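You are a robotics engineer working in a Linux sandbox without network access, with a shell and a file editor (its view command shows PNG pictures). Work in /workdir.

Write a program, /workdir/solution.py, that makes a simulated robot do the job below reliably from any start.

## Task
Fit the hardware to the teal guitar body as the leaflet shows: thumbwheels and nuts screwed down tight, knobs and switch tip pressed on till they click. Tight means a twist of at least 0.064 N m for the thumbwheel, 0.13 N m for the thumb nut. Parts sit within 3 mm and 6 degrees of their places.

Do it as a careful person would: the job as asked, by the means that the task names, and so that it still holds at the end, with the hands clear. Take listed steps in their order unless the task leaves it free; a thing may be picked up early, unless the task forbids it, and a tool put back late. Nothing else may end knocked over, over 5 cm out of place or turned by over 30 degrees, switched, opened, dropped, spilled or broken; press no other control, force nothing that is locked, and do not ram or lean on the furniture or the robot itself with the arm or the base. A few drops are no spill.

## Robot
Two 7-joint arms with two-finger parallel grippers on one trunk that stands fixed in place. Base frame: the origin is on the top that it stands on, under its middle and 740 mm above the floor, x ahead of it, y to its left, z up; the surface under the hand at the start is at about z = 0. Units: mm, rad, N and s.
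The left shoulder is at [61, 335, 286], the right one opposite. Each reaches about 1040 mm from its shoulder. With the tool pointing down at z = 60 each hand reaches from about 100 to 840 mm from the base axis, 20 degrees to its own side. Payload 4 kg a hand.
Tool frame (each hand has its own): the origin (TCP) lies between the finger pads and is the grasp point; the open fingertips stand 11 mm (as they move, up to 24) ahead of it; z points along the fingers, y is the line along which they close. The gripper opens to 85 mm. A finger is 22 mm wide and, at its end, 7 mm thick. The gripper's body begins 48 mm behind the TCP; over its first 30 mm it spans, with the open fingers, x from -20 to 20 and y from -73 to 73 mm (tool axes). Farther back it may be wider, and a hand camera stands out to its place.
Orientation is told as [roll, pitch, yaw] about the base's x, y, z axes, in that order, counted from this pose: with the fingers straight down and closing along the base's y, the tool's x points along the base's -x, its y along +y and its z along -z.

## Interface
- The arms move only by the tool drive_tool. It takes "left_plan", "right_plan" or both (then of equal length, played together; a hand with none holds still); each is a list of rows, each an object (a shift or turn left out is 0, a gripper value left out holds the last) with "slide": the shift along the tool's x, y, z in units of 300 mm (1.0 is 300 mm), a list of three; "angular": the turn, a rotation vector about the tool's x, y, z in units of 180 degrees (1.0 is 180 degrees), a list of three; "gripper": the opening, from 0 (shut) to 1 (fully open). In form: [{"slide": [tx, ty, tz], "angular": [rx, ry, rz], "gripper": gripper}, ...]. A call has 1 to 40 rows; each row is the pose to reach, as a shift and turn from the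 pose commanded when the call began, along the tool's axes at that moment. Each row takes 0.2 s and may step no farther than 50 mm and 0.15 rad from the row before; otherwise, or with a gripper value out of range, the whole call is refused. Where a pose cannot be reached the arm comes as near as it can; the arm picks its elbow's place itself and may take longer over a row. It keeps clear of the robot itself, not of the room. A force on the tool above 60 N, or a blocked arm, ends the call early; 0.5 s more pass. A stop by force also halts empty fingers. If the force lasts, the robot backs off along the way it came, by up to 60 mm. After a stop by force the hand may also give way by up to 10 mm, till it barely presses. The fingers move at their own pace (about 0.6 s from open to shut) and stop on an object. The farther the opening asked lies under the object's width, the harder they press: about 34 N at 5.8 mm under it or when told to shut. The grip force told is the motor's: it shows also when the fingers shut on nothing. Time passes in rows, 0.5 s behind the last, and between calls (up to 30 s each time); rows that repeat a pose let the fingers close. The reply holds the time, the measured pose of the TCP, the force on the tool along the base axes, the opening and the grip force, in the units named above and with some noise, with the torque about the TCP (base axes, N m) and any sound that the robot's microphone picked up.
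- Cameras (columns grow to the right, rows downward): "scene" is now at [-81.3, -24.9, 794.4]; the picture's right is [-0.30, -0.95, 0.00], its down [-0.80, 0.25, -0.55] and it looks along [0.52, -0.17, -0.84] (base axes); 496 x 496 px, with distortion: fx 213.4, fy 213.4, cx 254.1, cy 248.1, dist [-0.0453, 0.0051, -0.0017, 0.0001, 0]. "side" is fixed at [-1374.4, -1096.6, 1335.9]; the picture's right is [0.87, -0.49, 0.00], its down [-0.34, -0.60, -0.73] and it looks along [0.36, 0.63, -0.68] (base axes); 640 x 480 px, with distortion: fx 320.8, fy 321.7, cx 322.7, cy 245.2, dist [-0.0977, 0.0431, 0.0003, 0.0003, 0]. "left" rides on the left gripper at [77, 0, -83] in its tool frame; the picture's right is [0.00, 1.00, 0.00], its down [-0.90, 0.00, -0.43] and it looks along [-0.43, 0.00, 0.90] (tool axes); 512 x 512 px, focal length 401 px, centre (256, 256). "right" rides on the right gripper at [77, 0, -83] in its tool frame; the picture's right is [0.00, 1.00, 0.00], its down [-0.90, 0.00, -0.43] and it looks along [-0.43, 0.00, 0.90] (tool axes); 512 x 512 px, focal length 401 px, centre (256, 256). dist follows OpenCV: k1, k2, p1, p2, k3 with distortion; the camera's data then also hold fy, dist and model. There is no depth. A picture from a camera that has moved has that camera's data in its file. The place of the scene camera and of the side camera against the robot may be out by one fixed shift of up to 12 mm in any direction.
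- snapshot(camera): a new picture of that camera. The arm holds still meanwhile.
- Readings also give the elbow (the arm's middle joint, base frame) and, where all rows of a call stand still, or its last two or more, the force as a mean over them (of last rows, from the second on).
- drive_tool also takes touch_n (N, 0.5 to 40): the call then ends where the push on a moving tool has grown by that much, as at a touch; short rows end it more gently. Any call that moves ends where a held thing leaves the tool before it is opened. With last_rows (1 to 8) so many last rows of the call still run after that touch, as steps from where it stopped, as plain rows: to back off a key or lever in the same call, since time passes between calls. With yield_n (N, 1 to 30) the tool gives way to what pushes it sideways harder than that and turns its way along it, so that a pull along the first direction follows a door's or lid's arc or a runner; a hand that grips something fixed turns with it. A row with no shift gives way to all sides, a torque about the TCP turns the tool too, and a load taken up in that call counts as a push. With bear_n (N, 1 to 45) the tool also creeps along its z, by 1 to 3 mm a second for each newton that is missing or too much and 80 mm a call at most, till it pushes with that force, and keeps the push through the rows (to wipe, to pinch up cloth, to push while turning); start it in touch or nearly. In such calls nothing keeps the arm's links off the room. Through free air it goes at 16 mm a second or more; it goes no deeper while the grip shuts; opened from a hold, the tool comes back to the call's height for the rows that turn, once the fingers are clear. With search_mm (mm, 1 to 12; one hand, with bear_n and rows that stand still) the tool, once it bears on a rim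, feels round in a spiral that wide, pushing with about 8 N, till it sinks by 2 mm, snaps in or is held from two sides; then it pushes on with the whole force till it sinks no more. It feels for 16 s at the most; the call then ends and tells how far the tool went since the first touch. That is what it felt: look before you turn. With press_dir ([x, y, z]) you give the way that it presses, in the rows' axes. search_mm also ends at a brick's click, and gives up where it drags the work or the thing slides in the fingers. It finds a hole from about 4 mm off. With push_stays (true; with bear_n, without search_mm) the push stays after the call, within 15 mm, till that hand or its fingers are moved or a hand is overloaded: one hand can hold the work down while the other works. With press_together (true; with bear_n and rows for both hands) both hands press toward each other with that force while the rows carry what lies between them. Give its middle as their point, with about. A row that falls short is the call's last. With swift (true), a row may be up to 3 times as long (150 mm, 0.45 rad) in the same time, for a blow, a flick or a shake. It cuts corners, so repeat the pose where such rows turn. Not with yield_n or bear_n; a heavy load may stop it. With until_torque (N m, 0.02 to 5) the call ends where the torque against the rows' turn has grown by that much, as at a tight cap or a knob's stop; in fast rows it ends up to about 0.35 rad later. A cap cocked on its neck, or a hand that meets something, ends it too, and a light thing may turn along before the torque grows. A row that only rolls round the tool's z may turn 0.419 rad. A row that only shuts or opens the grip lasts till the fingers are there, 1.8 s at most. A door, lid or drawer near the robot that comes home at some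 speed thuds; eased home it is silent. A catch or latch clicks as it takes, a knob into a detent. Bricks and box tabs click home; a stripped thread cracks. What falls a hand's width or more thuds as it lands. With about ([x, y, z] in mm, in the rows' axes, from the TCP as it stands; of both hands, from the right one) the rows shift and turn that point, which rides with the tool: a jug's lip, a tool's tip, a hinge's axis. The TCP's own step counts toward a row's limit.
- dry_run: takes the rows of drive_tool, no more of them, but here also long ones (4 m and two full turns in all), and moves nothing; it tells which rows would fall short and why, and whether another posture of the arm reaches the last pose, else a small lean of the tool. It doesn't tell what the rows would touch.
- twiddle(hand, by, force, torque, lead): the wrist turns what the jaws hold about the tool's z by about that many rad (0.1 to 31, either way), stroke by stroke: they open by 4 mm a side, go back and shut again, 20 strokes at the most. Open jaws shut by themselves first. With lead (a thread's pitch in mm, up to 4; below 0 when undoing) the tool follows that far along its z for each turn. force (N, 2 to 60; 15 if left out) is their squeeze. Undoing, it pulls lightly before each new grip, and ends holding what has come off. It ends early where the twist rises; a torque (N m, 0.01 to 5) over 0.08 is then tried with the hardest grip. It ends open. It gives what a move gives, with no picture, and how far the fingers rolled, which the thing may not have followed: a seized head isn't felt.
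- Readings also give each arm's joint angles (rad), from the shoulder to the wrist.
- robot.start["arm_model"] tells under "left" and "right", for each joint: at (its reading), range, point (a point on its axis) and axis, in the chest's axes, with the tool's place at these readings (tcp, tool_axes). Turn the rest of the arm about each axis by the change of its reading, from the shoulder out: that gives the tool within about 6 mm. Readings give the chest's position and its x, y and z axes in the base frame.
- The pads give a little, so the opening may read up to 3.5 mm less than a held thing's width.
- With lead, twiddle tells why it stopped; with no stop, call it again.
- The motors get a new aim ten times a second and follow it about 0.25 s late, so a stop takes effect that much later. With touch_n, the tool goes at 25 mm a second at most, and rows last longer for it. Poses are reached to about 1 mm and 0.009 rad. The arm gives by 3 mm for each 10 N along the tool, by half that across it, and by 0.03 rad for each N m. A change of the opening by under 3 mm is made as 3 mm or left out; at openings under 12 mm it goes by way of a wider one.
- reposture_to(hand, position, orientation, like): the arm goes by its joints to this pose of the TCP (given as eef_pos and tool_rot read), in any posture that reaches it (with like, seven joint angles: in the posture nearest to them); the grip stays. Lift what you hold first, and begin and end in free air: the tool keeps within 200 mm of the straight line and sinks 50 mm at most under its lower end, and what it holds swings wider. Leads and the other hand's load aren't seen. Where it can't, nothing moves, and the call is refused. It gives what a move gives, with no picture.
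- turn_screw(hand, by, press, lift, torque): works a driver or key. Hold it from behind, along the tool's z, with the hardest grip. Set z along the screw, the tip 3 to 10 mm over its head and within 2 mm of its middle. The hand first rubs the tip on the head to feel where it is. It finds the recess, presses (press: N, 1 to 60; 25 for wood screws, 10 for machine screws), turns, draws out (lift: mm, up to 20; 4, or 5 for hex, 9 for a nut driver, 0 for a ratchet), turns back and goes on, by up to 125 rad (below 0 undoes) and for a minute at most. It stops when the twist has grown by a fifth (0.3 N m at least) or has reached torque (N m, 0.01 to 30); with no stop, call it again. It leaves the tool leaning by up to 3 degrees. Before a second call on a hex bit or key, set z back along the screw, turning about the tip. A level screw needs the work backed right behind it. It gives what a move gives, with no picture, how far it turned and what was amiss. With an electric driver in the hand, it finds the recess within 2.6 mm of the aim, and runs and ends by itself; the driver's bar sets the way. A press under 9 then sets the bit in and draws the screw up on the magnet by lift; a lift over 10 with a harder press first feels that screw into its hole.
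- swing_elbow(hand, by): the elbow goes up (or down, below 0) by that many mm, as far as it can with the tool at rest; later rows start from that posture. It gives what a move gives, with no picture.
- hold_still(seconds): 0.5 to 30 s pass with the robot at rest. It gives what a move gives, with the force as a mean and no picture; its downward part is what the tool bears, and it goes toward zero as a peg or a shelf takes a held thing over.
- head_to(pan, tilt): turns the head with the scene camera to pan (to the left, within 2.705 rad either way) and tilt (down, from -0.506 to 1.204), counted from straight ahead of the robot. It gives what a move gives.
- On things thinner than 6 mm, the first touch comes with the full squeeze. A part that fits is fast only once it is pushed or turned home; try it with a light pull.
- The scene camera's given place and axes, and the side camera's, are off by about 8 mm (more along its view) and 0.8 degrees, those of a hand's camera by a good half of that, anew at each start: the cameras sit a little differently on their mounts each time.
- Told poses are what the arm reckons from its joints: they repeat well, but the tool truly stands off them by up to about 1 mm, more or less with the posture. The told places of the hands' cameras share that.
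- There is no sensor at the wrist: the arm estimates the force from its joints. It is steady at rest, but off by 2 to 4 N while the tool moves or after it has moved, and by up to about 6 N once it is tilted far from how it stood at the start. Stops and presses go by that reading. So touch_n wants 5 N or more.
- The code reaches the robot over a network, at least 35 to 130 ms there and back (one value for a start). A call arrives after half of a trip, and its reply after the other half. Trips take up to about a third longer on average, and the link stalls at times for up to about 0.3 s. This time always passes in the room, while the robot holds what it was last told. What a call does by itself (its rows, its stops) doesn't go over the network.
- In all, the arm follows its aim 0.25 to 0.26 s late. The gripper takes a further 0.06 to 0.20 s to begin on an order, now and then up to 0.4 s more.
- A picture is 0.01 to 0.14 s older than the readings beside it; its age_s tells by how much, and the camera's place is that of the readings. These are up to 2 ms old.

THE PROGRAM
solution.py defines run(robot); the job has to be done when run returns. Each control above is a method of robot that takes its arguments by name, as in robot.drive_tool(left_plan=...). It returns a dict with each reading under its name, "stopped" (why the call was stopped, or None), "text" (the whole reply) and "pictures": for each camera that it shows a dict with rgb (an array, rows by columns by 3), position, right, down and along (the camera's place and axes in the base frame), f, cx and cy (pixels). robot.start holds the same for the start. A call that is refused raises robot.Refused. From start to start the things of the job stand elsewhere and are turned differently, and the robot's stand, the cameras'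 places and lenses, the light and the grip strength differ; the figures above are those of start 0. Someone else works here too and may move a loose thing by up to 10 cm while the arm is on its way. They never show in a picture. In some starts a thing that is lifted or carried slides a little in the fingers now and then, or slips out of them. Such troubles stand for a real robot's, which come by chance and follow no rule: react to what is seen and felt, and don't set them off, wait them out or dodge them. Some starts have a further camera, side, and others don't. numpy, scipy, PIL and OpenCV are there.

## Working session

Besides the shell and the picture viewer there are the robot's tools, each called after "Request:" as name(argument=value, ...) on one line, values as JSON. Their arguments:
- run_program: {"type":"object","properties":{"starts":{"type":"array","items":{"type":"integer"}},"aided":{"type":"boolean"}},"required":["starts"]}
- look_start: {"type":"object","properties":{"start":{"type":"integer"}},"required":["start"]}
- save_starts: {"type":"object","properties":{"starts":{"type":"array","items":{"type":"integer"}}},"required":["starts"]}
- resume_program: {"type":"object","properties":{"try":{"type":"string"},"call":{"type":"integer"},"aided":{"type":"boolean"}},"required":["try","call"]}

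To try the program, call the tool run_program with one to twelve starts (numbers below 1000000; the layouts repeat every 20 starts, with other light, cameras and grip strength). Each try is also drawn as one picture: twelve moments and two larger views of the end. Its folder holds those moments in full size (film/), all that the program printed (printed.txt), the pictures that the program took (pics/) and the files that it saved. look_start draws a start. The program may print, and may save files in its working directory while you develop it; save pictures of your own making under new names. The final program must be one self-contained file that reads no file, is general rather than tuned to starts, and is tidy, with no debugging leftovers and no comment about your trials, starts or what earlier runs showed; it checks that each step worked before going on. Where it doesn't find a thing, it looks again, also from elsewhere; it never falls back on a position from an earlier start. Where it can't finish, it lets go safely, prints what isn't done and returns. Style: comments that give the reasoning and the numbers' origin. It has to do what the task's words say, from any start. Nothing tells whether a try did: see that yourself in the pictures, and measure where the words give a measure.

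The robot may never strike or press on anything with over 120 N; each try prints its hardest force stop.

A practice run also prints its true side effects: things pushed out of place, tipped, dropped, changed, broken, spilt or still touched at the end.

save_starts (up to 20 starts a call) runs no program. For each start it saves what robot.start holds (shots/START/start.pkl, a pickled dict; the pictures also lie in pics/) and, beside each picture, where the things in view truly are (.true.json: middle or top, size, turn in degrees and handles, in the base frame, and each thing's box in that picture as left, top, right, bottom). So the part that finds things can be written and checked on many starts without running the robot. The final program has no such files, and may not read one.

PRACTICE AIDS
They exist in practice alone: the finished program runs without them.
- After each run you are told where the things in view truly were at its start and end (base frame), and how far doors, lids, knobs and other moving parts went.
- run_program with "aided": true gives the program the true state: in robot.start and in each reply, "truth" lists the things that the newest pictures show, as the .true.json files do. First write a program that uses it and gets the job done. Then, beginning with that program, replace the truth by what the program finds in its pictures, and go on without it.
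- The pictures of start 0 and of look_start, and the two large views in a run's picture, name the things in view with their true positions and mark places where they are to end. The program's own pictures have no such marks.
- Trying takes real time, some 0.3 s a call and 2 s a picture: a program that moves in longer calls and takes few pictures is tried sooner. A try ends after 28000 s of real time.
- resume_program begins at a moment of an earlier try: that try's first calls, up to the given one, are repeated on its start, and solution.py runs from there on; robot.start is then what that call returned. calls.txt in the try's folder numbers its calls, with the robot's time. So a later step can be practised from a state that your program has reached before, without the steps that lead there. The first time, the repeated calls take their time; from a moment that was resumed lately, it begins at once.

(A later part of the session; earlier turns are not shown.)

```bash
cd /workdir; cat src/h_find.py; cat src/a_head.py; cat dev/tail.py; cat dev/rv.py; cat dev/case.sh
```

```text
# ---------------------------------------------------------------- the table and what stands on it

BENCH_HALF = 640.0      # parts are laid out up to 520 mm along from the body, and may be moved by 100 mm


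def ground_kinds(view, points):
    """For each point, whether the picture shows mat, wood or the teal body there."""
    pixels = view.project(points)
    tones = view.tones(sample(cv2.blur(view.rgb, (3, 3)), pixels))
    return np.array([within(tones, MAT) > 0.6, within(tones, WOOD) > 0.6, tones[..., 1] < -0.15]) & view.shows(pixels)


def shaped(mask, operation, size):
    """A morphological operation with a disc that is size cells wide."""
    disc = cv2.getStructuringElement(cv2.MORPH_ELLIPSE, (size, size))
    return cv2.morphologyEx(mask.astype(np.uint8), operation, disc) > 0


class Room:
    """The room above the table. Whatever a camera has looked through onto bare ground is free;
    the rest is taken as filled, up to a little over the leaflet's 265 mm."""
    CELL, LEVELS = 6, 47

    def __init__(self, views, body, prisms, earlier=None):
        self.grid = grid = earlier.grid if earlier else Grid((-120, body.p[1] - 800), (900, body.p[1] + 800), self.CELL)
        ground = grid.at(MAT_TOP / 2)
        mat, wood, _ = np.sum([ground_kinds(view, ground) for view in views], 0)
        shown = np.sum([view.shows(view.project(ground)) for view in views], 0)
        outline = body.apply(lifted(OUTLINE, 0))
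        guitar = shaped(grid.fill(outline), cv2.MORPH_DILATE, 7)
        # Dark grey is mat only if it joins the ground round the body: shade looks just the same.
        pieces, _ = ndimage.label(shaped((2 * mat > shown) | guitar, cv2.MORPH_OPEN, 7))
        on_mat = (pieces == grid.lookup(pieces.astype(np.float32), body.p[None])[0]) & (2 * mat > shown)
        self.mat = cv2.boxPoints(cv2.minAreaRect(grid.xy[on_mat].astype(np.float32)))
        self.on_mat = grid.fill(self.mat)
        table = hull(np.vstack([grid.xy[shaped(wood > 0, cv2.MORPH_OPEN, 5)], self.mat]))
        self.wall = table[:, 0].max()
        clear, blocked = sum(self.carve(view, outline, prisms) for view in views)
        levels = np.arange(self.LEVELS, dtype=np.int16)[:, None, None] * self.CELL
        heights = np.where(clear > 0, levels, self.LEVELS * self.CELL).min(0)
        # Other kits stand beyond the mat's ends. Their glass valves let the ground show, but not their caps.
        along, ends = body.local(ground)[..., 0], body.local(lifted(self.mat, 0))[:, 0]
        beyond = (along < ends.min()) | (along > ends.max())
        caps = (clear == 0) & (blocked > 1) & (np.roll(clear, -2, 0) > 0) & (levels < 120) & beyond
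        # More pictures let more rays through the glass, so caps that have once been seen are kept.
        self.caps = np.maximum((caps * (levels + self.CELL)).max(0), earlier.caps if earlier else 0)
        heights = np.maximum(heights, self.caps)
        # The body, the parts and the robot's own feet, which stand before x = 130, have exact shapes instead.
        tall = (heights > 30) & ((grid.fill(table) > 0) | (abs(along) > BENCH_HALF))
        tall &= (ground[..., 0] > 130) & (grid.fill(outline) == 0)
        tall = shaped(tall, cv2.MORPH_OPEN, 3)
        # Their wooden holder passes for table too, so they get a low, wide foot.
        foot = tall | shaped(tall, cv2.MORPH_DILATE, 5) & beyond
        self.heights = np.where(tall, heights, 30 * foot)
        # The distance to the nearest filled cell, up to 16 cells: first within each level, then across them.
        space = np.dstack([np.minimum(ndimage.distance_transform_edt(self.heights <= z), 16).astype(np.float32)
                           for z in np.arange(self.LEVELS + 17) * self.CELL])
        self.space = np.sqrt(ndimage.grey_erosion(space ** 2, structure=-span(16)[None, None] ** 2)) * self.CELL
        level = (self.on_mat == 1) & (mat > 0), (self.on_mat == 0) & (wood > 0) & (ground[..., 0] > 130)
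        self.flat = sum(ndimage.distance_transform_edt(ndimage.binary_fill_holes(area) & ~foot & (self.on_mat == 1 - k))
                        for k, area in enumerate(level)) * self.CELL

    def bare(self, view, grid):
        mat, wood, _ = ground_kinds(view, grid.at(MAT_TOP / 2))
        return wood | mat & (grid.fill(self.mat) > 0)

    def carve(self, view, outline, prisms):
        """For each level and cell, whether this camera looks past it at the ground, and whether at something else."""
        grid, eye = self.grid, view.camera.p
        fine = Grid(grid.low, grid.xy[-1, -1], 3)

        def cast(xy, z):
            return eye[:2] + (xy[..., :2] - eye[:2]) * eye[2] / max(eye[2] - z, 1)

        parts = fine.fill(*(hull(np.vstack([prism.polygon, cast(prism.polygon, prism.top)])) for prism in prisms))
        guitar = shaped(fine.fill(outline, cast(outline, BODY_TOP)), cv2.MORPH_DILATE, 5)
        shown = view.shows(view.project(fine.at(0)))
        strange = shown & ~(self.bare(view, fine) | guitar & ground_kinds(view, fine.at(0))[2])
        # Glass and print have gaps that pass for ground: specks go, then gaps are closed and a margin is added.
        strange = shaped(strange & ~shaped(parts, cv2.MORPH_DILATE, 5), cv2.MORPH_OPEN, 3)
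        strange = shaped(shaped(strange, cv2.MORPH_CLOSE, 13), cv2.MORPH_DILATE, 3)
        verdict = (shaped(shown, cv2.MORPH_ERODE, 5) * (1 + strange)).astype(np.uint8)
        verdicts = np.array([sample(verdict, fine.pixels(cast(grid.xy, z)), cv2.INTER_NEAREST, cv2.BORDER_CONSTANT)
                             * (z < eye[2] - 40) for z in range(0, self.LEVELS * self.CELL, self.CELL)])
        return np.array([verdicts == 1, verdicts == 2], np.uint8)

    def floor(self, point):
        return MAT_TOP * float(self.grid.lookup(self.on_mat, np.array([point]))[0])

    def gaps(self, centres, radii):
        cells = (centres - [*self.grid.low, 0]) / self.CELL
        space = ndimage.map_coordinates(self.space, np.moveaxis(cells, -1, 0), order=1, mode='nearest')
        return np.minimum(space - self.CELL / 2, self.wall - centres[..., 0]) - radii


# ---------------------------------------------------------------- finding parts

def propose(field, grid, posture):
    """Where the edges in a field of directions run like the posture's, as (score, place, yaw)."""
    shrink = 2 if posture.kind.radius > 20 else 1
    field = cv2.resize(field, None, fx=1 / shrink, fy=1 / shrink, interpolation=cv2.INTER_AREA)
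    (rows, columns, _), half = field.shape, math.ceil(60 / shrink)
    # The field's rows run along x, so an edge at the angle a to x has the doubled angle pi - 2a there.
    agreement = [np.pad(cv2.transform(field, 100 * np.array([[-math.cos(a), math.sin(a)]])).astype(np.int16), half)
                 for a in np.arange(16) * math.pi / 8]
    yaws = np.arange(0, posture.period or 0.01, math.pi / (20 * shrink))
    sums = np.zeros((len(yaws), rows, columns), np.int16)
    for total, yaw in zip(sums, yaws):
        edges = posture.edges.moved(upright((0, 0, 0), yaw))
        bins = np.round(np.arctan2(edges.tangents[:, 1], edges.tangents[:, 0]) * 16 / math.pi).astype(int) % 16
        for direction, (i, j) in zip(bins, np.round(edges.points[:, :2] / shrink).astype(int) + half):
            total += agreement[direction][i:i + rows, j:j + columns]
    best = sums.max(0) / (100 * len(posture.edges.points))
    peaks = np.argwhere((best >= cv2.dilate(best, np.ones((9, 9)))) & (best > (0.3 if posture.period else 0.45)))
    return [(best[i, j], grid.low + shrink * np.array([i, j]) + (shrink - 1) / 2, yaws[sums[:, i, j].argmax()])
            for i, j in peaks]


def shows_marks(view, kind, frame):
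    """Whether the face that is up has the kind's poles or saddles: steel on the black pickup, else gold."""
    marks, face = (view.tones(np.median(view.colours(view.project(frame.apply(points))), 0))
                   for points in (lifted(kind.marks, kind.height), kind.standing.face))
    lighter, warmer, _ = marks - face
    return lighter > 0.15 if kind is BLACK_PICKUP else warmer > 0.2


def paint_fits(view, posture, frame):
    """0 to 1: whether the picture has the part's colours there."""
    kind = posture.kind
    colours = view.colours(view.project(frame.apply(posture.face)))
    tones = view.tones(np.median(colours, 0))
    fit = within(tones, (BLACK[0], STEEL[1]) if kind in PICKUPS else kind.paint)
    # Under a lamp's glare gold turns as white as steel; such a picture tells little.
    if np.median(colours[:, 1]) > 235 and kind.paint in (STEEL, GOLD):
        fit = max(fit, 0.8)
    if kind is TIP:
        # Where there is hardly any blue, only red over green tells orange (0.31 to 0.66) from gold (up to 0.32).
        fit *= np.clip((tones[1] / 2 - tones[2] - 0.25) / 0.1, 0, 1)
    if kind in PICKUPS and posture is kind.standing:
        # Black shines like steel, so the poles tell the two apart.
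        fit *= shows_marks(view, BLACK_PICKUP, frame) == (kind is BLACK_PICKUP)
    if len(kind.marks) and posture is kind.inverted:
        fit *= not shows_marks(view, kind, frame)
    return float(fit)


def sightings(view, postures, room, anywhere):
    """What may be parts in these postures, each given with its floor's height, as (score, posture, frame)."""
    grid, fields = view.footprint(), {}
    grounds = room.bare(view, grid).astype(np.uint8), ground_kinds(view, grid.at(BODY_TOP))[2].astype(np.uint8)
    for posture, foot in postures:
        bare = grounds[int(foot > BODY_TOP / 2)]
        z = 4 * round((foot + posture.height) / 4)
        if z not in fields:
            pixels = view.project(grid.at(z))
            # Wood grain stays under 2.5 levels a mm.
            fields[z] = directions(view.colours(pixels), 0.8, 2.5) * view.shows(pixels)[..., None]
        for _, place, yaw in sorted(propose(fields[z], grid, posture), key=lambda p: -p[0])[:25]:
            frame = upright([*place, foot], yaw)
            # Parts lie on bare ground, unlike their pictures on the leaflet and the knobs of other things.
            free = min(1.0, max(grid.lookup(bare, frame.apply(posture.around)).mean() / 0.5, 0.8 * anywhere))
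            if free * paint_fits(view, posture, frame) > 0.4:
                frame, match = locate([view], posture.kind.edges.moved(posture.offset), frame,
                                      [1, 1, 0, 0, 0, 0.05 * bool(posture.period)])
                yield match[0] * free * paint_fits(view, posture, frame), posture, frame


def search(views, postures, room, anywhere):
    """Join the sightings of several pictures to parts, as (score, part), the best first."""
    groups = []
    for number, view in enumerate(views):
        for score, posture, frame in sorted(sightings(view, postures, room, anywhere), key=lambda s: -s[0]):
            group = next((g for g in groups if g[0] is posture and np.linalg.norm(g[1].p - frame.p) < 8), None)
            if group is None:
                groups.append([posture, frame, {number: score}])
            else:
                if score > max(group[2].values()):
                    group[1] = frame
                group[2].setdefault(number, score)
    found = []
    for posture, frame, scores in groups:
        # A part may be hidden in the other pictures, but a second sighting makes it surer.
        best, second = sorted([*scores.values(), 0], reverse=True)[:2]
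        found.append((0.75 * best + 0.25 * max(second, best / 2), Part(posture.kind, frame @ posture.offset)))
    return sorted(found, key=lambda item: -item[0])
"""Fit the hardware to the teal guitar body in the leaflet's order.

Units are mm, rad and N; places are in the base frame unless a name says otherwise.
"""
import collections
import contextlib
import copy
import functools
import itertools
import math
import operator
import re

import cv2
import numpy as np
from scipy import ndimage
from scipy.spatial.transform import Rotation

UP = np.array([0.0, 0.0, 1.0])


class Trouble(Exception):
    """A step did not work; the text says what was seen or felt."""


class OutOfReach(Trouble):
    """An arm cannot get to a pose; nothing has moved."""


# ---------------------------------------------------------------- geometry

def wrap(angle, period=2 * math.pi):
    return (angle + period / 2) % period - period / 2


def arccos(cosine):
    return math.acos(min(1.0, max(-1.0, cosine)))


def first(candidates):
    """The first that is not None or empty."""
    return next(filter(None, candidates), None)


def unit(vector):
    return vector / np.maximum(np.linalg.norm(vector, axis=-1, keepdims=True), 1e-9)


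def turn(rotation_vector):
    return cv2.Rodrigues(np.array(rotation_vector, float))[0]


def turn_z(angle):
    c, s = math.cos(angle), math.sin(angle)
    return np.array([[c, -s, 0.0], [s, c, 0.0], [0.0, 0.0, 1.0]])


def turn_y(angle):
    c, s = math.cos(angle), math.sin(angle)
    return np.array([[c, 0.0, s], [0.0, 1.0, 0.0], [-s, 0.0, c]])


class Pose:
    """A place p and three axes, the columns of R. a @ b is b seen from the frame that holds a."""

    def __init__(self, p=(0.0, 0.0, 0.0), R=np.eye(3)):
        self.p = np.array(p, float)
        self.R = R

    def __matmul__(self, other):
        return Pose(self.apply(other.p), self.R @ other.R)

    def apply(self, points):
        return np.asarray(points, float) @ self.R.T + self.p

    def local(self, points):
        return (np.asarray(points, float) - self.p) @ self.R

    def inverse(self):
        return Pose(-self.p @ self.R, self.R.T)

    def shifted(self, by):
        return Pose(self.p + by, self.R)

    def towards(self, other, shares):
        """The poses at these shares of the straight way to another."""
        swing = Rotation.from_matrix(self.R.T @ other.R).as_rotvec()
        return [Pose(self.p + share * (other.p - self.p), self.R @ turn(share * swing)) for share in shares]

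    def gap(self, other):
        """Distance and angle to another pose."""
        return np.linalg.norm(other.p - self.p), arccos((np.trace(self.R.T @ other.R) - 1) / 2)

    @property
    def yaw(self):
        return math.atan2(self.R[1, 0], self.R[0, 0])


def upright(p, yaw=0.0):
    return Pose(p, turn_z(yaw))


def tool_axes(heading, lean=0.0):
    """Fingers down and the camera towards heading; a lean above 0 lifts the camera's side."""
    return turn_z(heading) @ np.diag([1.0, -1.0, -1.0]) @ turn_y(lean)


import pickle, time, traceback
np.set_printoptions(suppress=True, linewidth=220, precision=2)
cv2.setNumThreads(1)
class Cut(BaseException): pass
_CUT = []; _LOG = []; _T = [0.0]; _N = [0]; _VIEWS = []; _FITS = []
def log(*a):
    if not _LOG: _LOG.append(open('log.txt', 'w'))
    print(f'{_T[0]:6.0f} #{_N[0]}', *[round(float(x), 2) if isinstance(x, (float, np.floating)) else x for x in a], file=_LOG[0], flush=True)
def log_call(arm, control, args):
    r = arm.reply; _T[0] = r['time']
    if _T[0] > globals().get('CUT', 4800) and not _CUT: _CUT.append(1); raise Cut('time is up')
    extra = [l for l in r['text'].split('\n') if l and not re.match(r'(time|left_|right_|chest|head pan|stops so far|(left|right) joints allow)', l)]
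    if r['stopped'] or extra: log('      ', control, {k: v for k, v in args.items() if not k.endswith('plan')}, '->', r['stopped'], '|', ' / '.join(extra)[:260])
def log_view(arm, view):
    _N[0] += 1
    _VIEWS.append(dict(n=_N[0], arm=arm.name, jpg=cv2.imencode('.png', view.rgb.astype(np.uint8))[1] if False else None, told=(view.told.p, view.told.R), focal=view.focal, centre=view.centre, mount=arm.mount, grey=arm.grey, tool=(view.tool.p, view.tool.R), w=arm.width, t=_T[0],
        load=arm.load and arm.load.kind.name, held=arm.load and (arm.held.p, arm.held.R)))
    view.n = _N[0]
    with open('views.pkl', 'ab') as f: pickle.dump(_VIEWS[-1], f)
def log_fit(views, edges, pose):
    with open('fits.pkl', 'ab') as f: pickle.dump(([v.n for v in views], pose.p, pose.R, edges.name), f)
def log_state(b):
    pickle.dump(dict(body=(b.body.p, b.body.R), parts=[(p.kind.name, p.pose.p, p.pose.R) for p in b.parts], heights=b.room.heights, mat=b.room.mat, mounts=[a.mount for a in b.arms], greys=[a.grey for a in b.arms]), open('state.pkl', 'wb'))
def log_step(b, kind, seat):
    log('---', kind.name, seat.p)
    P = lambda p: p and (p.p, p.R)
    part = lambda p: dict(kind=p.kind.name, pose=P(p.pose), ends_known=p.ends_known, fast=p.fast, tries=p.tries, seat=P(p.seat), home=p.home and p.kind.seats.index(p.home))
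    with open('steps.pkl', 'ab') as f: pickle.dump(dict(n=_N[0], t=_T[0], kind=kind.name, seat=kind.seats.index(seat), body=P(b.body), parts=[part(p) for p in b.parts], phantoms=[part(p) for p in b.phantoms],
        failures=[(b.arms.index(a), P(p)) for a, p in b.failures], plank=[(p.polygon, p.top) for p in b.plank], overviews=[v.n for v in b.overviews],
        arms=[dict(reply={k: v for k, v in a.reply.items() if k != 'pictures'}, aim=P(a.aim), parked=a.parked, load=a.load and b.parts.index(a.load), held=P(a.held), holding=a.holding) for a in b.arms]), f)
def run(robot):
    fitter = Fitter(robot)
    try:
        fitter.survey()
        gave = 0
        for kind in globals().get('only', lambda f: LEAFLET_ORDER)(fitter):
            for seat in kind.seats:
                try:
                    if gave < 4: fitter.fit(kind, seat)
                except Exception as trouble:
                    gave += 1
                    print('gave up', trouble); log('GAVE UP', traceback.format_exc()); fitter.finish()
    except (Exception, Cut) as trouble: print('Stopped', trouble); log('STOP', traceback.format_exc())
    try: fitter.finish()
    except Exception: log(traceback.format_exc()); print(traceback.format_exc()[-400:])
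    import resource; log('END cpu', time.process_time(), 'MB', resource.getrusage(0).ru_maxrss // 1024)

def drill(f, kind, how, rng):
    """Dev only: let a part fall, or mislead the program about which way up it is; then let it stand the part up again."""
    seat = kind.seats[0]
    log('=== drill', kind.name, how)
    for _ in range(4):
        loose = [p for p in f.parts if p.kind is kind and p.seat is None]
        move = f.next_move(loose[0], seat)
        if how == 'lie':
            loose[0].swap_ends(); move = f.next_move(loose[0], seat); marks, kind.marks = kind.marks, np.zeros((0, 2)); edges = kind.edges
            kind.edges = edges + edges.moved(kind.inverted.offset)[len(solid(kind.outline, 0, kind.height).points):]
            try: ok = f.take(move)
            finally:
                kind.marks, kind.edges = marks, edges
                if not move.arm.load: loose[0].swap_ends()
        else: ok = f.take(move)
        if ok: break
    arm = move.arm
    if how == 'lie': f.hand_over(arm)
    else:
        spots = f.free_spots(arm.load, arm.pose.p)[:8] if how != 'body' else [f.body.apply([rng.uniform(-120, 100), rng.uniform(-70, 70), 0]) for _ in range(8)]
        poses = [Pose(s + UP * rng.uniform(90, 130), tool_axes(rng.uniform(0, 6.28), rng.uniform(-.3, .6)) @ turn([rng.choice([-1, 1]) * rng.uniform(.7, 1.5), 0, 0])) for s in spots for _ in range(40)]
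        poses = [p for p in poses if arm.strain(p) < 1 and f.clearance(arm, [p], arm.hand(), f.obstacles() + f.idle_arm(arm), 15)[0] > 0]
        for p in poses:
            with contextlib.suppress(Trouble):
                f.go(arm, p); break
        arm.grip(arm.width + 25); arm.grip(0); arm.settle(); log('dropped at', arm.pose.p)
        f.recover(arm, False)
    done = []
    def insert(arm, seat):
        part = arm.load; f.set_aside(arm); log('drill done', kind.name, part.middle); print('drill done', kind.name, part.middle.round()); part.home = seat; done.append(part)
    def next_move(part, seat):
        return Fitter.next_move(f, part, seat)
    f.insert = insert
    keep = [p for p in f.parts if p.kind is kind and any(np.linalg.norm(o.middle - p.middle[:2]) < 3 for o in f.origins)]
    for p in keep: p.seat = f.body.inverse() @ p.pose
    try: f.fit(kind, seat)
    finally:
        del f.insert
        for p in done: p.home = None
        for p in keep: p.seat = None

def drills(f, plans):
    key = int(abs(f.robot.start['left_eef_pos'][0]) * 10 + abs(f.robot.start['right_eef_pos'][1]) * 1000)
    rng = np.random.default_rng(key)
    for kind, how in plans:
        try: drill(f, kind, how, rng)
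        except Exception as trouble:
            print('drill failed', kind.name, trouble); log('DRILL FAILED', traceback.format_exc()); f.finish()
    return []

def slippery(f, first_chance=1.0, later_chance=0.35, limit=800):
    """Dev only: open the fingers at a random row of a carry, as a slip would; give up a seat after limit seconds."""
    key = int(abs(f.robot.start['left_eef_pos'][0]) * 10 + abs(f.robot.start['right_eef_pos'][1]) * 1000)
    rng = np.random.default_rng(key); S = dict(seat=None, t=0, drops=0, armed=False)
    step, take = f.step_towards, f.take
    def step_towards(kind, seat):
        if S['seat'] is not seat: S.update(seat=seat, t=_T[0], drops=0)
        if _T[0] - S['t'] > limit: raise RuntimeError('too long: ' + kind.name)
        return step(kind, seat)
    def take_(move):
        ok = take(move)
        S['armed'] = ok and move.target.p[2] > 25 and S['drops'] < 2 and rng.random() < (later_chance if S['drops'] else first_chance)
        return ok
    f.step_towards, f.take = step_towards, take_
    for arm in f.arms:
        def drive(rows, opening=None, arm=arm, **o):
            if S['armed'] and arm.load is not None and len(rows) > 9 and not o:
                S['armed'] = False; S['drops'] += 1
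                r = int(rng.integers(1, min(27, len(rows) - 4))); rows = rows[:r + 4]
                while arm.aim.gap(rows[-1])[1] > 2.8: rows = rows[:-1]; r = len(rows) - 4
                plan = arm.plan(rows)
                for row in plan[arm.name + '_plan'][r:]: row['gripper'] = min(1.0, (arm.across + 14) / 85)
                arm.call('drive_tool', **plan); arm.settle(); arm.grip(0); arm.settle()
                log('=== DROP', arm.load.kind.name, 'row', r, 'at', rows[r].p, 'now', arm.pose.p)
                return 'dropped'
            return Arm.drive(arm, rows, opening, **o)
        arm.drive = drive
    seek = f.seek
    def seek_(kind, near=None):
        try: return seek(kind, near)
        finally:
            f.arms[0].settle()
            for t in f.arms[0].reply.get('truth') or []:
                if kind.name.split()[-1] in str(t.get('name')): log('   truth', str({k: v for k, v in t.items() if k not in ('box', 'handles', 'size')})[:160])
    f.seek = seek_
    return key

def halves(f):
    key = slippery(f)
    if np.random.default_rng(key + 1).random() < 0.42: return LEAFLET_ORDER[:5]
    things = f.things
    f.things = lambda but=None: things(but) + [Prism(f.body.apply(lifted(box(14, 88, -41), 0)), f.body.p[2] + 19, 0.7)]
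    return LEAFLET_ORDER[5:]
"""Views of a run: R=load('012_start9'); R[n] is a View."""
from ds import *
import json,os
from mont import mont
def stream(f):
    out=[]
    if not os.path.exists(f): return out
    with open(f,'rb') as h:
        while True:
            try: out.append(pickle.load(h))
            except EOFError: return out
class Run:
    def __init__(s,name):
        s.d=glob.glob('/workdir/runs/'+name+'*')[0] if not os.path.isdir('/workdir/runs/'+name) else '/workdir/runs/'+name
        s.meta={m['n']:m for m in stream(s.d+'/views.pkl')}
        s.fits=stream(s.d+'/fits.pkl')
        s.state=pickle.load(open(s.d+'/state.pkl','rb')) if os.path.exists(s.d+'/state.pkl') else None
        s.files=[(f,json.load(open(f[:-3]+'json'))) for f in sorted(glob.glob(s.d+'/pics/*.png'),key=lambda f:int(os.path.basename(f).split('_')[0])) if ('left' in f or 'right' in f) and not os.path.basename(f).startswith('000_')]
    def file(s,n):
        m=s.meta[n]
        if n<=len(s.files) and np.linalg.norm(np.array(s.files[n-1][1]['position'])-m['told'][0])<0.3: return s.files[n-1][0]
        c=[(np.linalg.norm(np.array(j['position'])-m['told'][0])+0.001*abs(k+1-n),f) for k,(f,j) in enumerate(s.files)]
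        d,f=min(c); assert d<1,('no picture',n); return f
    def __getitem__(s,n):
        m=s.meta[n]; p,R=m['told']
        v=View(dict(rgb=cv2.imread(s.file(n))[...,::-1],position=p,right=R[:,0],down=R[:,1],along=R[:,2],f=m['focal'][0],fy=m['focal'][1],cx=m['centre'][0],cy=m['centre'][1]))
        k=int(m['arm']=='right')
        v.remount(m['mount'] if np.any(m['mount']) or not s.state else s.state['mounts'][k]); v.grey=m['grey'] if m['grey'] is not None or not s.state else s.state['greys'][k]
        v.tool=Pose(*m['tool']); v.n=n; v.meta=m
        for c in hand_corners(m['w']): v.hide(v.tool.apply(c))
        return v
KINDS={k.name:k for k in LEAFLET_ORDER}
def crop(v,at,half=60,zoom=4,edges=(),gamma=1.0):
    c=v.project(np.array(at,float)); x0,y0=int(c[0])-half,int(c[1])-half
    im=(255*(v.rgb[...,::-1]/255)**gamma).astype(np.uint8)
    M=np.array([[zoom,0,-x0*zoom+(zoom-1)/2],[0,zoom,-y0*zoom+(zoom-1)/2]],float)
    im=cv2.warpAffine(im,M,(2*half*zoom,)*2,flags=cv2.INTER_CUBIC)
    for e,col in zip(edges,[(0,0,255),(0,255,0),(255,0,255)]):
        for p in v.project(e.points[e.seen_from(v.camera.p)]):
            q=M@[p[0],p[1],1]; cv2.circle(im,(int(round(q[0])),int(round(q[1]))),1,col,-1)
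    cv2.putText(im,'#%d'%v.n,(3,14),0,0.5,(0,255,255),1)
    return im

class Fake:
    """Enough of a robot for planning."""
    class Refused(Exception): pass
    start={f'{n}_{k}':v for n in('left','right') for k,v in (('eef_pos',[0,0,0]),('tool_rot',[0,0,0]),('gripper_width',85))}
    start['pictures']={n:dict(rgb=np.zeros((512,512,3)),position=[0,0,0],right=[1,0,0],down=[0,1,0],along=[0,0,1],f=401,cx=256,cy=256) for n in ('left','right')}
def set_pose(arm,pose,w=None):
    r=arm.reply=dict(arm.reply); n=arm.name
    r[n+'_eef_pos']=pose.p; r[n+'_tool_rot']=Rotation.from_matrix(pose.R@np.diag([-1.,1,-1])).as_euler('xyz')
    r[n+'_joint angles']=arm.joints_for(pose); r[n+'_elbow']=arm.elbow_for(pose)[1]; arm.aim=pose
    if w is not None: r[n+'_gripper_width']=w
def offline(b):
    for a in b.arms:
        a.can_follow=lambda rows:True; a.raise_elbow=lambda:None; a.settle=lambda:None
        def drive(rows,opening=None,a=a,**o): set_pose(a,rows[-1],opening); a.last=rows
        a.drive=drive
    return b
def from_survey(R):
    b=Fitter(Fake); s=R.state; b.body=Pose(*s['body']); b.parts=[Part(KINDS[k],Pose(p,Rm)) for k,p,Rm in s['parts']]
    b.overviews=[R[n] for n in R.meta if R.meta[n]['grey'] is None]
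    for a,m,g in zip(b.arms,s['mounts'],s['greys']): a.mount=m; a.grey=g; set_pose(a,a.parking()); a.parked=True
    b.first_views=list(b.overviews); b.origins=[p.prism() for p in b.parts]; b.map_room(); return offline(b)

def from_step(R,n):
    """The state at the last step that began at or before picture n."""
    s=[s for s in stream(R.d+'/steps.pkl') if s['n']<=n][-1]; b=from_survey(R); P=lambda x:x and Pose(*x)
    def part(d):
        p=Part(KINDS[d['kind']],P(d['pose'])); p.ends_known=d['ends_known']; p.fast=d['fast']; p.tries=d.get('tries',0); p.seat=P(d['seat']); p.home=None if d['home'] is None else p.kind.seats[d['home']]; return p
    extra=len(s['overviews'])>len(b.overviews)
    b.body=P(s['body']); b.parts=[part(d) for d in s['parts']]; b.phantoms=[part(d) for d in s['phantoms']]; b.failures=[(b.arms[x[0]],P(x[1])) for x in s['failures'] if isinstance(x[0],int)]; b.plank=[Prism(p,t,.5) for p,t in s['plank']]
    if extra: b.overviews=[R[k] for k in s['overviews']]; b.map_room()
    for a,d in zip(b.arms,s['arms']):
        a.reply=d['reply']; a.aim=P(d['aim']); a.parked=d['parked']; a.load=None if d['load'] is None else b.parts[d['load']]; a.held=P(d['held']); a.holding=d['holding']; a.across=a.holding+1
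    b.kind=KINDS[s['kind']]; b.seat=b.kind.seats[s['seat']]
    return b
#!/bin/bash
# case.sh RUN_START kind [lines] [width]: the log from the first drop of that kind
awk -v k="=== DROP $2" 'index($0,k){p=1} p' /workdir/runs/$1/log.txt | grep -v -E "dry run|touch_n|by way of|swing_elbow|--- |TROUBLE the .* dropped|held |body off| above | eased " | head -n ${3:-20} | cut -c1-${4:-170}
```

```bash
cd /workdir; ls runs | grep 020; for s in 48 51 36; do echo "=========== $s"; grep -n "GAVE UP\|=== DROP" runs/020_start$s/log.txt | cut -c1-140 | head -12; done; python dev/stat2.py 020 | tail -30
```

```text
020_start20
020_start21
020_start23
020_start25
020_start26
020_start32
020_start33
020_start35
020_start36
020_start48
020_start50
020_start51
=========== 48
31:   292 #35 === DROP thumbwheel row 5 at [282.89 155.71 117.93] now [277.9  35.4 117.7]
42:   362 #39 === DROP thumbwheel row 2 at [283.8  160.8  110.82] now [282.2 119.9 118.1]
85:   720 #53 === DROP thumbwheel row 8 at [299.68  27.28 118.53] now [343.6 -76.3 118.3]
170:  1781 #69 GAVE UP Traceback (most recent call last):
188:  1820 #71 === DROP bridge row 7 at [235.95 103.97 140.78] now [311.4   7.6 141.9]
212:  1940 #81 === DROP spacer row 5 at [341.42 305.53 130.93] now [311.7 204.4 131.1]
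241:  2172 #99 === DROP spacer row 11 at [205.99  30.38 130.18] now [226.5   7.5 129.9]
264:  2309 #109 === DROP spacer row 10 at [436.74 118.35 131.73] now [395.  107.1 131.3]
275:  2369 #113 === DROP spacer row 7 at [406.59  70.9  129.69] now [374.3   7.2 130.3]
298:  2477 #123 === DROP tailpiece row 1 at [378.1  145.4  105.73] now [373.7 137.3 148.6]
310:  2522 #127 === DROP tailpiece row 1 at [378.3  144.8  105.93] now [373.1 137.5 149.1]
335:  2623 #137 === DROP thumb nut row 4 at [499.56 199.21 129.13] now [410.3 138.9 129.6]
=========== 51
36:   313 #37 === DROP thumbwheel row 8 at [237.65 204.93 119.49] now [250.4  75.5 120.5]
48:   382 #41 === DROP thumbwheel row 3 at [236.2 214.2 118.7] now [252.8 128.2 118.5]
105:   913 #75 === DROP thumbwheel row 15 at [314.33 124.73 119.58] now [355.5  51.3 120.9]
190:  1980 #91 GAVE UP Traceback (most recent call last):
207:  2024 #93 === DROP bridge row 18 at [359.85  80.01 141.89] now [318.1  49.9 143. ]
230:  2138 #103 === DROP spacer row 7 at [251.67  77.52 129.3 ] now [280.6   5.8 129.7]
242:  2203 #107 === DROP spacer row 6 at [255.19  91.32 133.02] now [263.7  92.  132.6]
265:  2317 #117 === DROP spacer row 2 at [ 82.3  119.7  120.72] now [120.6 104.3 128.6]
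278:  2390 #121 === DROP spacer row 4 at [ 91.92 112.65 128.93] now [197.4  72.1 129.4]
312:  2584 #135 === DROP tailpiece row 2 at [289.8  275.4  138.12] now [296.1 231.3 149.1]
337:  2701 #145 === DROP thumb nut row 3 at [450.4  224.8  129.68] now [402.2 163.6 130.3]
348:  2759 #149 === DROP thumb nut row 8 at [330.54 136.76 130.  ] now [268.7  93.3 129.4]
=========== 36
30:   279 #35 === DROP thumbwheel row 8 at [188.07 309.84 120.46] now [222.8 226.7 119.4]
77:   633 #49 === DROP thumbwheel row 3 at [155.1  336.8  121.53] now [197.5 266.  121.2]
88:   699 #53 === DROP thumbwheel row 8 at [243.19 197.04 121.42] now [307.9  89.3 119.4]
146:  1440 #131 GAVE UP Traceback (most recent call last):
167:  1493 #135 === DROP bridge row 3 at [172.   236.2  141.04] now [230.2 180.7 141.5]
191:  1621 #145 === DROP spacer row 2 at [380.5  307.5  121.49] now [366.  271.  129.3]
215:  1727 #155 === DROP spacer row 3 at [327.2  431.7  130.14] now [333.7 348.8 130.4]
249:  2040 #176 === DROP spacer row 18 at [336.71  84.57 129.12] now [351.9  63.6 129.7]
274:  2145 #186 === DROP tailpiece row 3 at [429.1  247.9  148.56] now [374.5 198.1 148.4]
300:  2238 #196 === DROP thumb nut row 8 at [323.22 271.77 130.96] now [360.  357.5  65.9]
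326:  2370 #206 === DROP thumb nut row 5 at [377.97 222.99 129.32] now [319.5 122.4 129.3]
371:  2742 #220 === DROP thumb nut row 1 at [538.4  277.4   98.89] now [533.9 274.2 132.1]
thumbwheel 9 searched 0
bridge 2 searched 0
spacer 4 searched 0
tailpiece 1 searched 0
thumb nut 2 searched 0
bridge pickup 5 searched 0
neck pickup 5 searched 0
pickup ring 10 searched 0
pickguard 1 searched 1
 21 #99 ('42.8', '-0.15') low -4.3 at [-0.34 0.3 ] -> [0.06 4.4 -2.73] seatNone body [0.08 0.33 0.11] 0.01 match [0.74 0.63] 
```

```bash
cd /workdir; cat dev/t_g.py dev/t_v.py dev/t_lean.py; dev/case.sh 020_start48 thumbwheel 60 190
```

```text
"""t_g.py run:n[:k] ...: the logged fit that ends at picture n, drawn on its k-th (default both) picture; wider crop."""
import sys; sys.path.insert(0,'/workdir/dev')
from rv import *
ims=[]; runs={}
for a in sys.argv[1:]:
    r,last,*w=a.split(':'); r=r if '_' in r else os.environ.get('RUN','020')+'_start'+r; R=runs.setdefault(r,None) or Run(r); runs[r]=R
    f=[f for f in R.fits if f[0][-1]==int(last)][-1]; pose=Pose(f[1],f[2]); k=KINDS[f[3]]
    for n in ([f[0][int(w[0])]] if w else f[0]):
        v=R[n]; h=int(np.clip(1.5*401*(k.radius+14)/np.linalg.norm(v.camera.p-pose.p),60,230))
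        im=cv2.resize(crop(v,pose.apply(UP*k.height/2),h,max(2,200//h),[k.edges.moved(pose)],.7),(380,380),interpolation=cv2.INTER_AREA); cv2.putText(im,r[-2:],(340,16),0,.5,(0,255,255),1); ims.append(im)
w=min(4,len(ims)); ims+=[ims[0]*0]*(-len(ims)%w)
cv2.imwrite('/workdir/dev/v/m.png',np.vstack([np.hstack(ims[k:k+w]) for k in range(0,len(ims),w)]))
import sys; sys.path.insert(0,'/workdir/dev')
from rv import *
R=Run(sys.argv[1]); ns=[int(a) for a in sys.argv[2:]]
ims=[]
for n in ns:
    v=R[n]; im=(255*(v.rgb[...,::-1]/255)**.75).astype(np.uint8).copy(); cv2.putText(im,f'#{n} {v.meta["arm"]} {v.tool.p.round()}',(3,14),0,0.5,(0,255,255),1); ims.append(im)
w=min(4,len(ims)); ims+=[ims[0]*0]*(-len(ims)%w)
im=np.vstack([np.hstack(ims[k:k+w]) for k in range(0,len(ims),w)])
if w==4: im=cv2.resize(im,None,fx=.8,fy=.8,interpolation=cv2.INTER_AREA)
cv2.imwrite('/workdir/dev/v/m.png',im)
import sys; sys.path.insert(0,'/workdir/dev')
from rv import *
for name,n in (('019_start48',119),('019_start50',138),('019_start51',149)):
    R=Run(name); b=from_step(R,n)
    for p in b.parts:
        if p.kind is b.kind and p.seat is None and p.middle[2]>40:
            t=time.time(); print(name,p.kind.name,p.middle,'leans',p.leans,np.degrees(Rotation.from_matrix(b.body.R.T@p.pose.R).as_rotvec()), 'started',b.started(b.kind,b.seat) is p)
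            m=b.next_move(p,b.seat)
            print('   ',m and (m.arm.name,round(m.cost,2),m.width,p.pose.local(m.pick.p),m.pick.R[:,2],m.target.p),round(time.time()-t,1))
            obs=b.obstacles(p); free=[]
            for g in grips(p):
                for a in b.arms:
                    c=b.easiest(a,[f(p.frame@al@g.tool) for al in p.kind.alike for f in (lambda x:x,lambda x:levelled(x,g.width))],hand_balls(g.width,SPARE),obs)
                    if c.pose is not None: free.append((round(c.cost+g.cost,1),a.name,g.width,g.tool.p.round(0).tolist()))
            print('   ',len(free),sorted(free)[:5])
   292 #35 === DROP thumbwheel row 5 at [282.89 155.71 117.93] now [277.9  35.4 117.7]
   319 #37 seek thumbwheel [(0.9, 285.0, 161.0, 5.0, 0), (0.82, 284.0, 161.0, 7.0, 23), (0.44, -26.0, 38.0, 11.0, 90)]
   319 #37 found thumbwheel [284.61 160.61   6.  ] -0.0   0.9
   323 #37    truth {'name': 'thumbwheel', 'centre': [284.0, 161.0, 6.0], 'yaw': -174.0, 'tilt': 0, 'foot_top_z': [2.0, 10.0]}
   323 #37    truth {'name': 'thumbwheel', 'centre': [237.0, 179.0, 6.0], 'yaw': 129.0, 'tilt': 0, 'foot_top_z': [2.0, 10.0]}
   323 #37 move thumbwheel right cost 1.34 w 19.16 lean 0.0 from [284.61 160.61   6.  ] to [312.25 -46.9   47.46]
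   347 #39 loose thumbwheel at [284.05 160.7    6.14] off [-0.56  0.09  0.14] 0.0 match 0.89 paint 1.0
   351 #39 down -0.12 [-0.25  0.1  -0.12] lift 2.5
   354 #39 shut 17.5 of 19.16 moved [-0.25  0.1  -0.22] lift -0.1
   362 #39 === DROP thumbwheel row 2 at [283.8  160.8  110.82] now [282.2 119.9 118.1]
   388 #41 seek thumbwheel [(0.87, 282.0, 164.0, 5.0, 0), (0.77, 283.0, 163.0, 8.0, 0), (0.47, 558.0, 113.0, 11.0, 90)]
   388 #41 found thumbwheel [282.07 163.93   6.  ] -0.0   0.87
   392 #41    truth {'name': 'thumbwheel', 'centre': [282.0, 164.0, 6.0], 'yaw': -167.0, 'tilt': 0, 'foot_top_z': [2.0, 10.0]}
   392 #41    truth {'name': 'thumbwheel', 'centre': [237.0, 179.0, 6.0], 'yaw': 129.0, 'tilt': 0, 'foot_top_z': [2.0, 10.0]}
   392 #41 move thumbwheel right cost 1.39 w 19.16 lean 0.0 from [282.07 163.93   6.  ] to [312.25 -46.9   47.46]
   414 #43 loose thumbwheel at [281.81 163.63   6.58] off [-0.26 -0.29  0.58] 0.0 match 0.82 paint 1.0
   418 #43 down -0.36 [ 0.09 -0.03 -0.36] lift 2.1
   421 #43 shut 18.8 of 19.16 moved [-0.01 -0.13 -0.46] lift 2.2
   439 #45 lowered [  0.4    0.15 -12.51] 0.3 depth 12.51 force [-0.3 -0.3  1.2] lift -1.0
   450 #47 seat thumbwheel off [ 0.04 -0.01  4.95] angle 0.0 match [0.65 0.7 ]
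   460 #49 seat thumbwheel off [-0.08 -0.06  4.58] angle 0.0 match [0.7  0.69]
   489 #49        twiddle {'hand': 'right', 'by': 6.283185307179586, 'lead': 1.0, 'force': 25, 'torque': 0.1} -> None | fingers rolled: 6.283 / strokes: 3
   490 #49 twiddled 6.28 None off [ 0.32  0.11 -0.41] way 4.58 width 28.7 F [-1.7 -0.7 -0.3]
   522 #49        twiddle {'hand': 'right', 'by': 6.283185307179586, 'lead': 1.0, 'force': 25, 'torque': 0.1} -> None | fingers rolled: 6.283 / strokes: 3
   523 #49 twiddled 6.28 None off [ 0.22  0.11 -2.51] way 4.58 width 28.7 F [-2.1 -0.2  0.4]
   555 #49        twiddle {'hand': 'right', 'by': 6.283185307179586, 'lead': 1.0, 'force': 25, 'torque': 0.1} -> None | fingers rolled: 6.283 / strokes: 3
   556 #49 twiddled 6.28 None off [-0.08 -0.29 -2.01] way 4.58 width 28.7 F [-1.5  0.3 -0.4]
   588 #49        twiddle {'hand': 'right', 'by': 6.283185307179586, 'lead': 1.0, 'force': 25, 'torque': 0.1} -> None | fingers rolled: 6.283 / strokes: 3
   589 #49 twiddled 6.28 None off [-0.58 -0.69 -4.11] way 4.58 width 28.7 F [ 0.   1.4 -1.1]
   621 #49        twiddle {'hand': 'right', 'by': 6.283185307179586, 'lead': 1.0, 'force': 25, 'torque': 0.1} -> None | fingers rolled: 6.283 / strokes: 3
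   622 #49 twiddled 6.28 None off [ 0.12 -0.19 -4.31] way 4.58 width 28.7 F [-0.9 -0.7  2.1]
   663 #49        twiddle {'hand': 'right', 'by': 6.283185307179586, 'lead': 1.0, 'force': 25, 'torque': 0.1} -> the twist at the wrist rose to the torque asked for | fingers rolled: 5.76 / 
   664 #49 twiddled 5.76 the twist at the wrist rose to the torque asked for off [ 0.12  0.11 -6.81] way 4.58 width 28.7 F [-0.8 -1.3 -1.5]
   676 #49        twiddle {'hand': 'right', 'by': 6.283185307179586, 'lead': 1.0, 'force': 25, 'torque': 0.1} -> the twist at the wrist rose to the torque asked for | fingers rolled: 0.035 /
   677 #49 twiddled 0.04 the twist at the wrist rose to the torque asked for off [ 0.02  0.31 -4.41] way 4.58 width 28.1 F [-1.5 -1.5 -0.3]
   692 #51 seat thumbwheel off [ 0.09 -0.07  0.25] angle 0.0 match [0.75 0.67]
   692 #51 move thumbwheel right cost 1.01 w 19.16 lean 0.0 from [237.68 179.02   6.  ] to [385.72 -47.1   47.99]
   704 #53 loose thumbwheel at [236.99 178.93   5.46] off [-0.69 -0.09 -0.54] -0.0 match 0.85 paint 1.0
   708 #53 down 0.26 [ 0.01 -0.13  0.26] lift 1.7
   711 #53 shut 18.8 of 19.16 moved [-0.09 -0.23  0.16] lift 1.7
   720 #53 === DROP thumbwheel row 8 at [299.68  27.28 118.53] now [343.6 -76.3 118.3]
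   736 #55 seek thumbwheel [(0.94, 289.0, 18.0, 50.0, 0), (0.84, 289.0, 18.0, 51.0, 0), (0.47, 611.0, 120.0, 10.0, 90)]
   736 #55 found thumbwheel [289.02  17.72  49.99] 0.0   0.94
   739 #55    truth {'name': 'thumbwheel', 'centre': [312.0, -47.0, 52.0], 'yaw': -136.0, 'tilt': 0, 'foot_top_z': [48.0, 56.0]}
   739 #55    truth {'name': 'thumbwheel', 'centre': [289.0, 18.0, 50.0], 'yaw': 52.0, 'tilt': 180, 'foot_top_z': [46.0, 54.0]}
   739 #55 move thumbwheel right cost 1.19 w 19.16 lean 0.0 from [289.02  17.72  49.99] to [385.72 -47.1   47.99]
   757 #57 loose thumbwheel at [288.55  18.34  51.1 ] off [-0.46  0.62  1.11] 0.0 match 0.86 paint 1.0
   761 #57 down -0.08 [ 0.15  0.36 -0.08] lift 1.4
   764 #57 shut 18.8 of 19.16 moved [ 0.05  0.36 -0.18] lift 1.5
   784 #59 lowered [  0.34   0.03 -17.13] 0.17 depth 17.13 force [-3.8  0.5  5.5] lift 4.2
   796 #61 seat thumbwheel off [ 0.3  -0.38 -0.23] angle 0.0 match [0.72 0.69]
   807 #63 seat thumbwheel off [ 0.26 -0.33  0.05] angle 0.0 match [0.76 0.71]
   834 #63        twiddle {'hand': 'right', 'by': 6.283185307179586, 'lead': 1.0, 'force': 25, 'torque': 0.1} -> None | fingers rolled: 6.283 / strokes: 3
   836 #63 twiddled 6.28 None off [-0.75 -0.61 -0.77] way 0.05 width 28.7 F [-1.3 -0.2 -0.3]
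   868 #63        twiddle {'hand': 'right', 'by': 6.283185307179586, 'lead': 1.0, 'force': 25, 'torque': 0.1} -> None | fingers rolled: 6.283 / strokes: 3
   869 #63 twiddled 6.28 None off [-0.55  0.29 -0.37] way 0.05 width 28.7 F [-1.5  0.5  0.2]
   901 #63        twiddle {'hand': 'right', 'by': 6.283185307179586, 'lead': 1.0, 'force': 25, 'torque': 0.1} -> None | fingers rolled: 6.283 / strokes: 3
   902 #63 twiddled 6.28 None off [ 0.75 -0.01 -0.67] way 0.05 width 27.7 F [-1.8 -1.   0.5]
   935 #63        twiddle {'hand': 'right', 'by': 6.283185307179586, 'lead': 1.0, 'force': 25, 'torque': 0.1} -> None | fingers rolled: 6.283 / strokes: 3
   937 #63 twiddled 6.28 None off [-0.55  0.09 -0.67] way 0.05 width 27.7 F [-1.6 -0.2  0. ]
```

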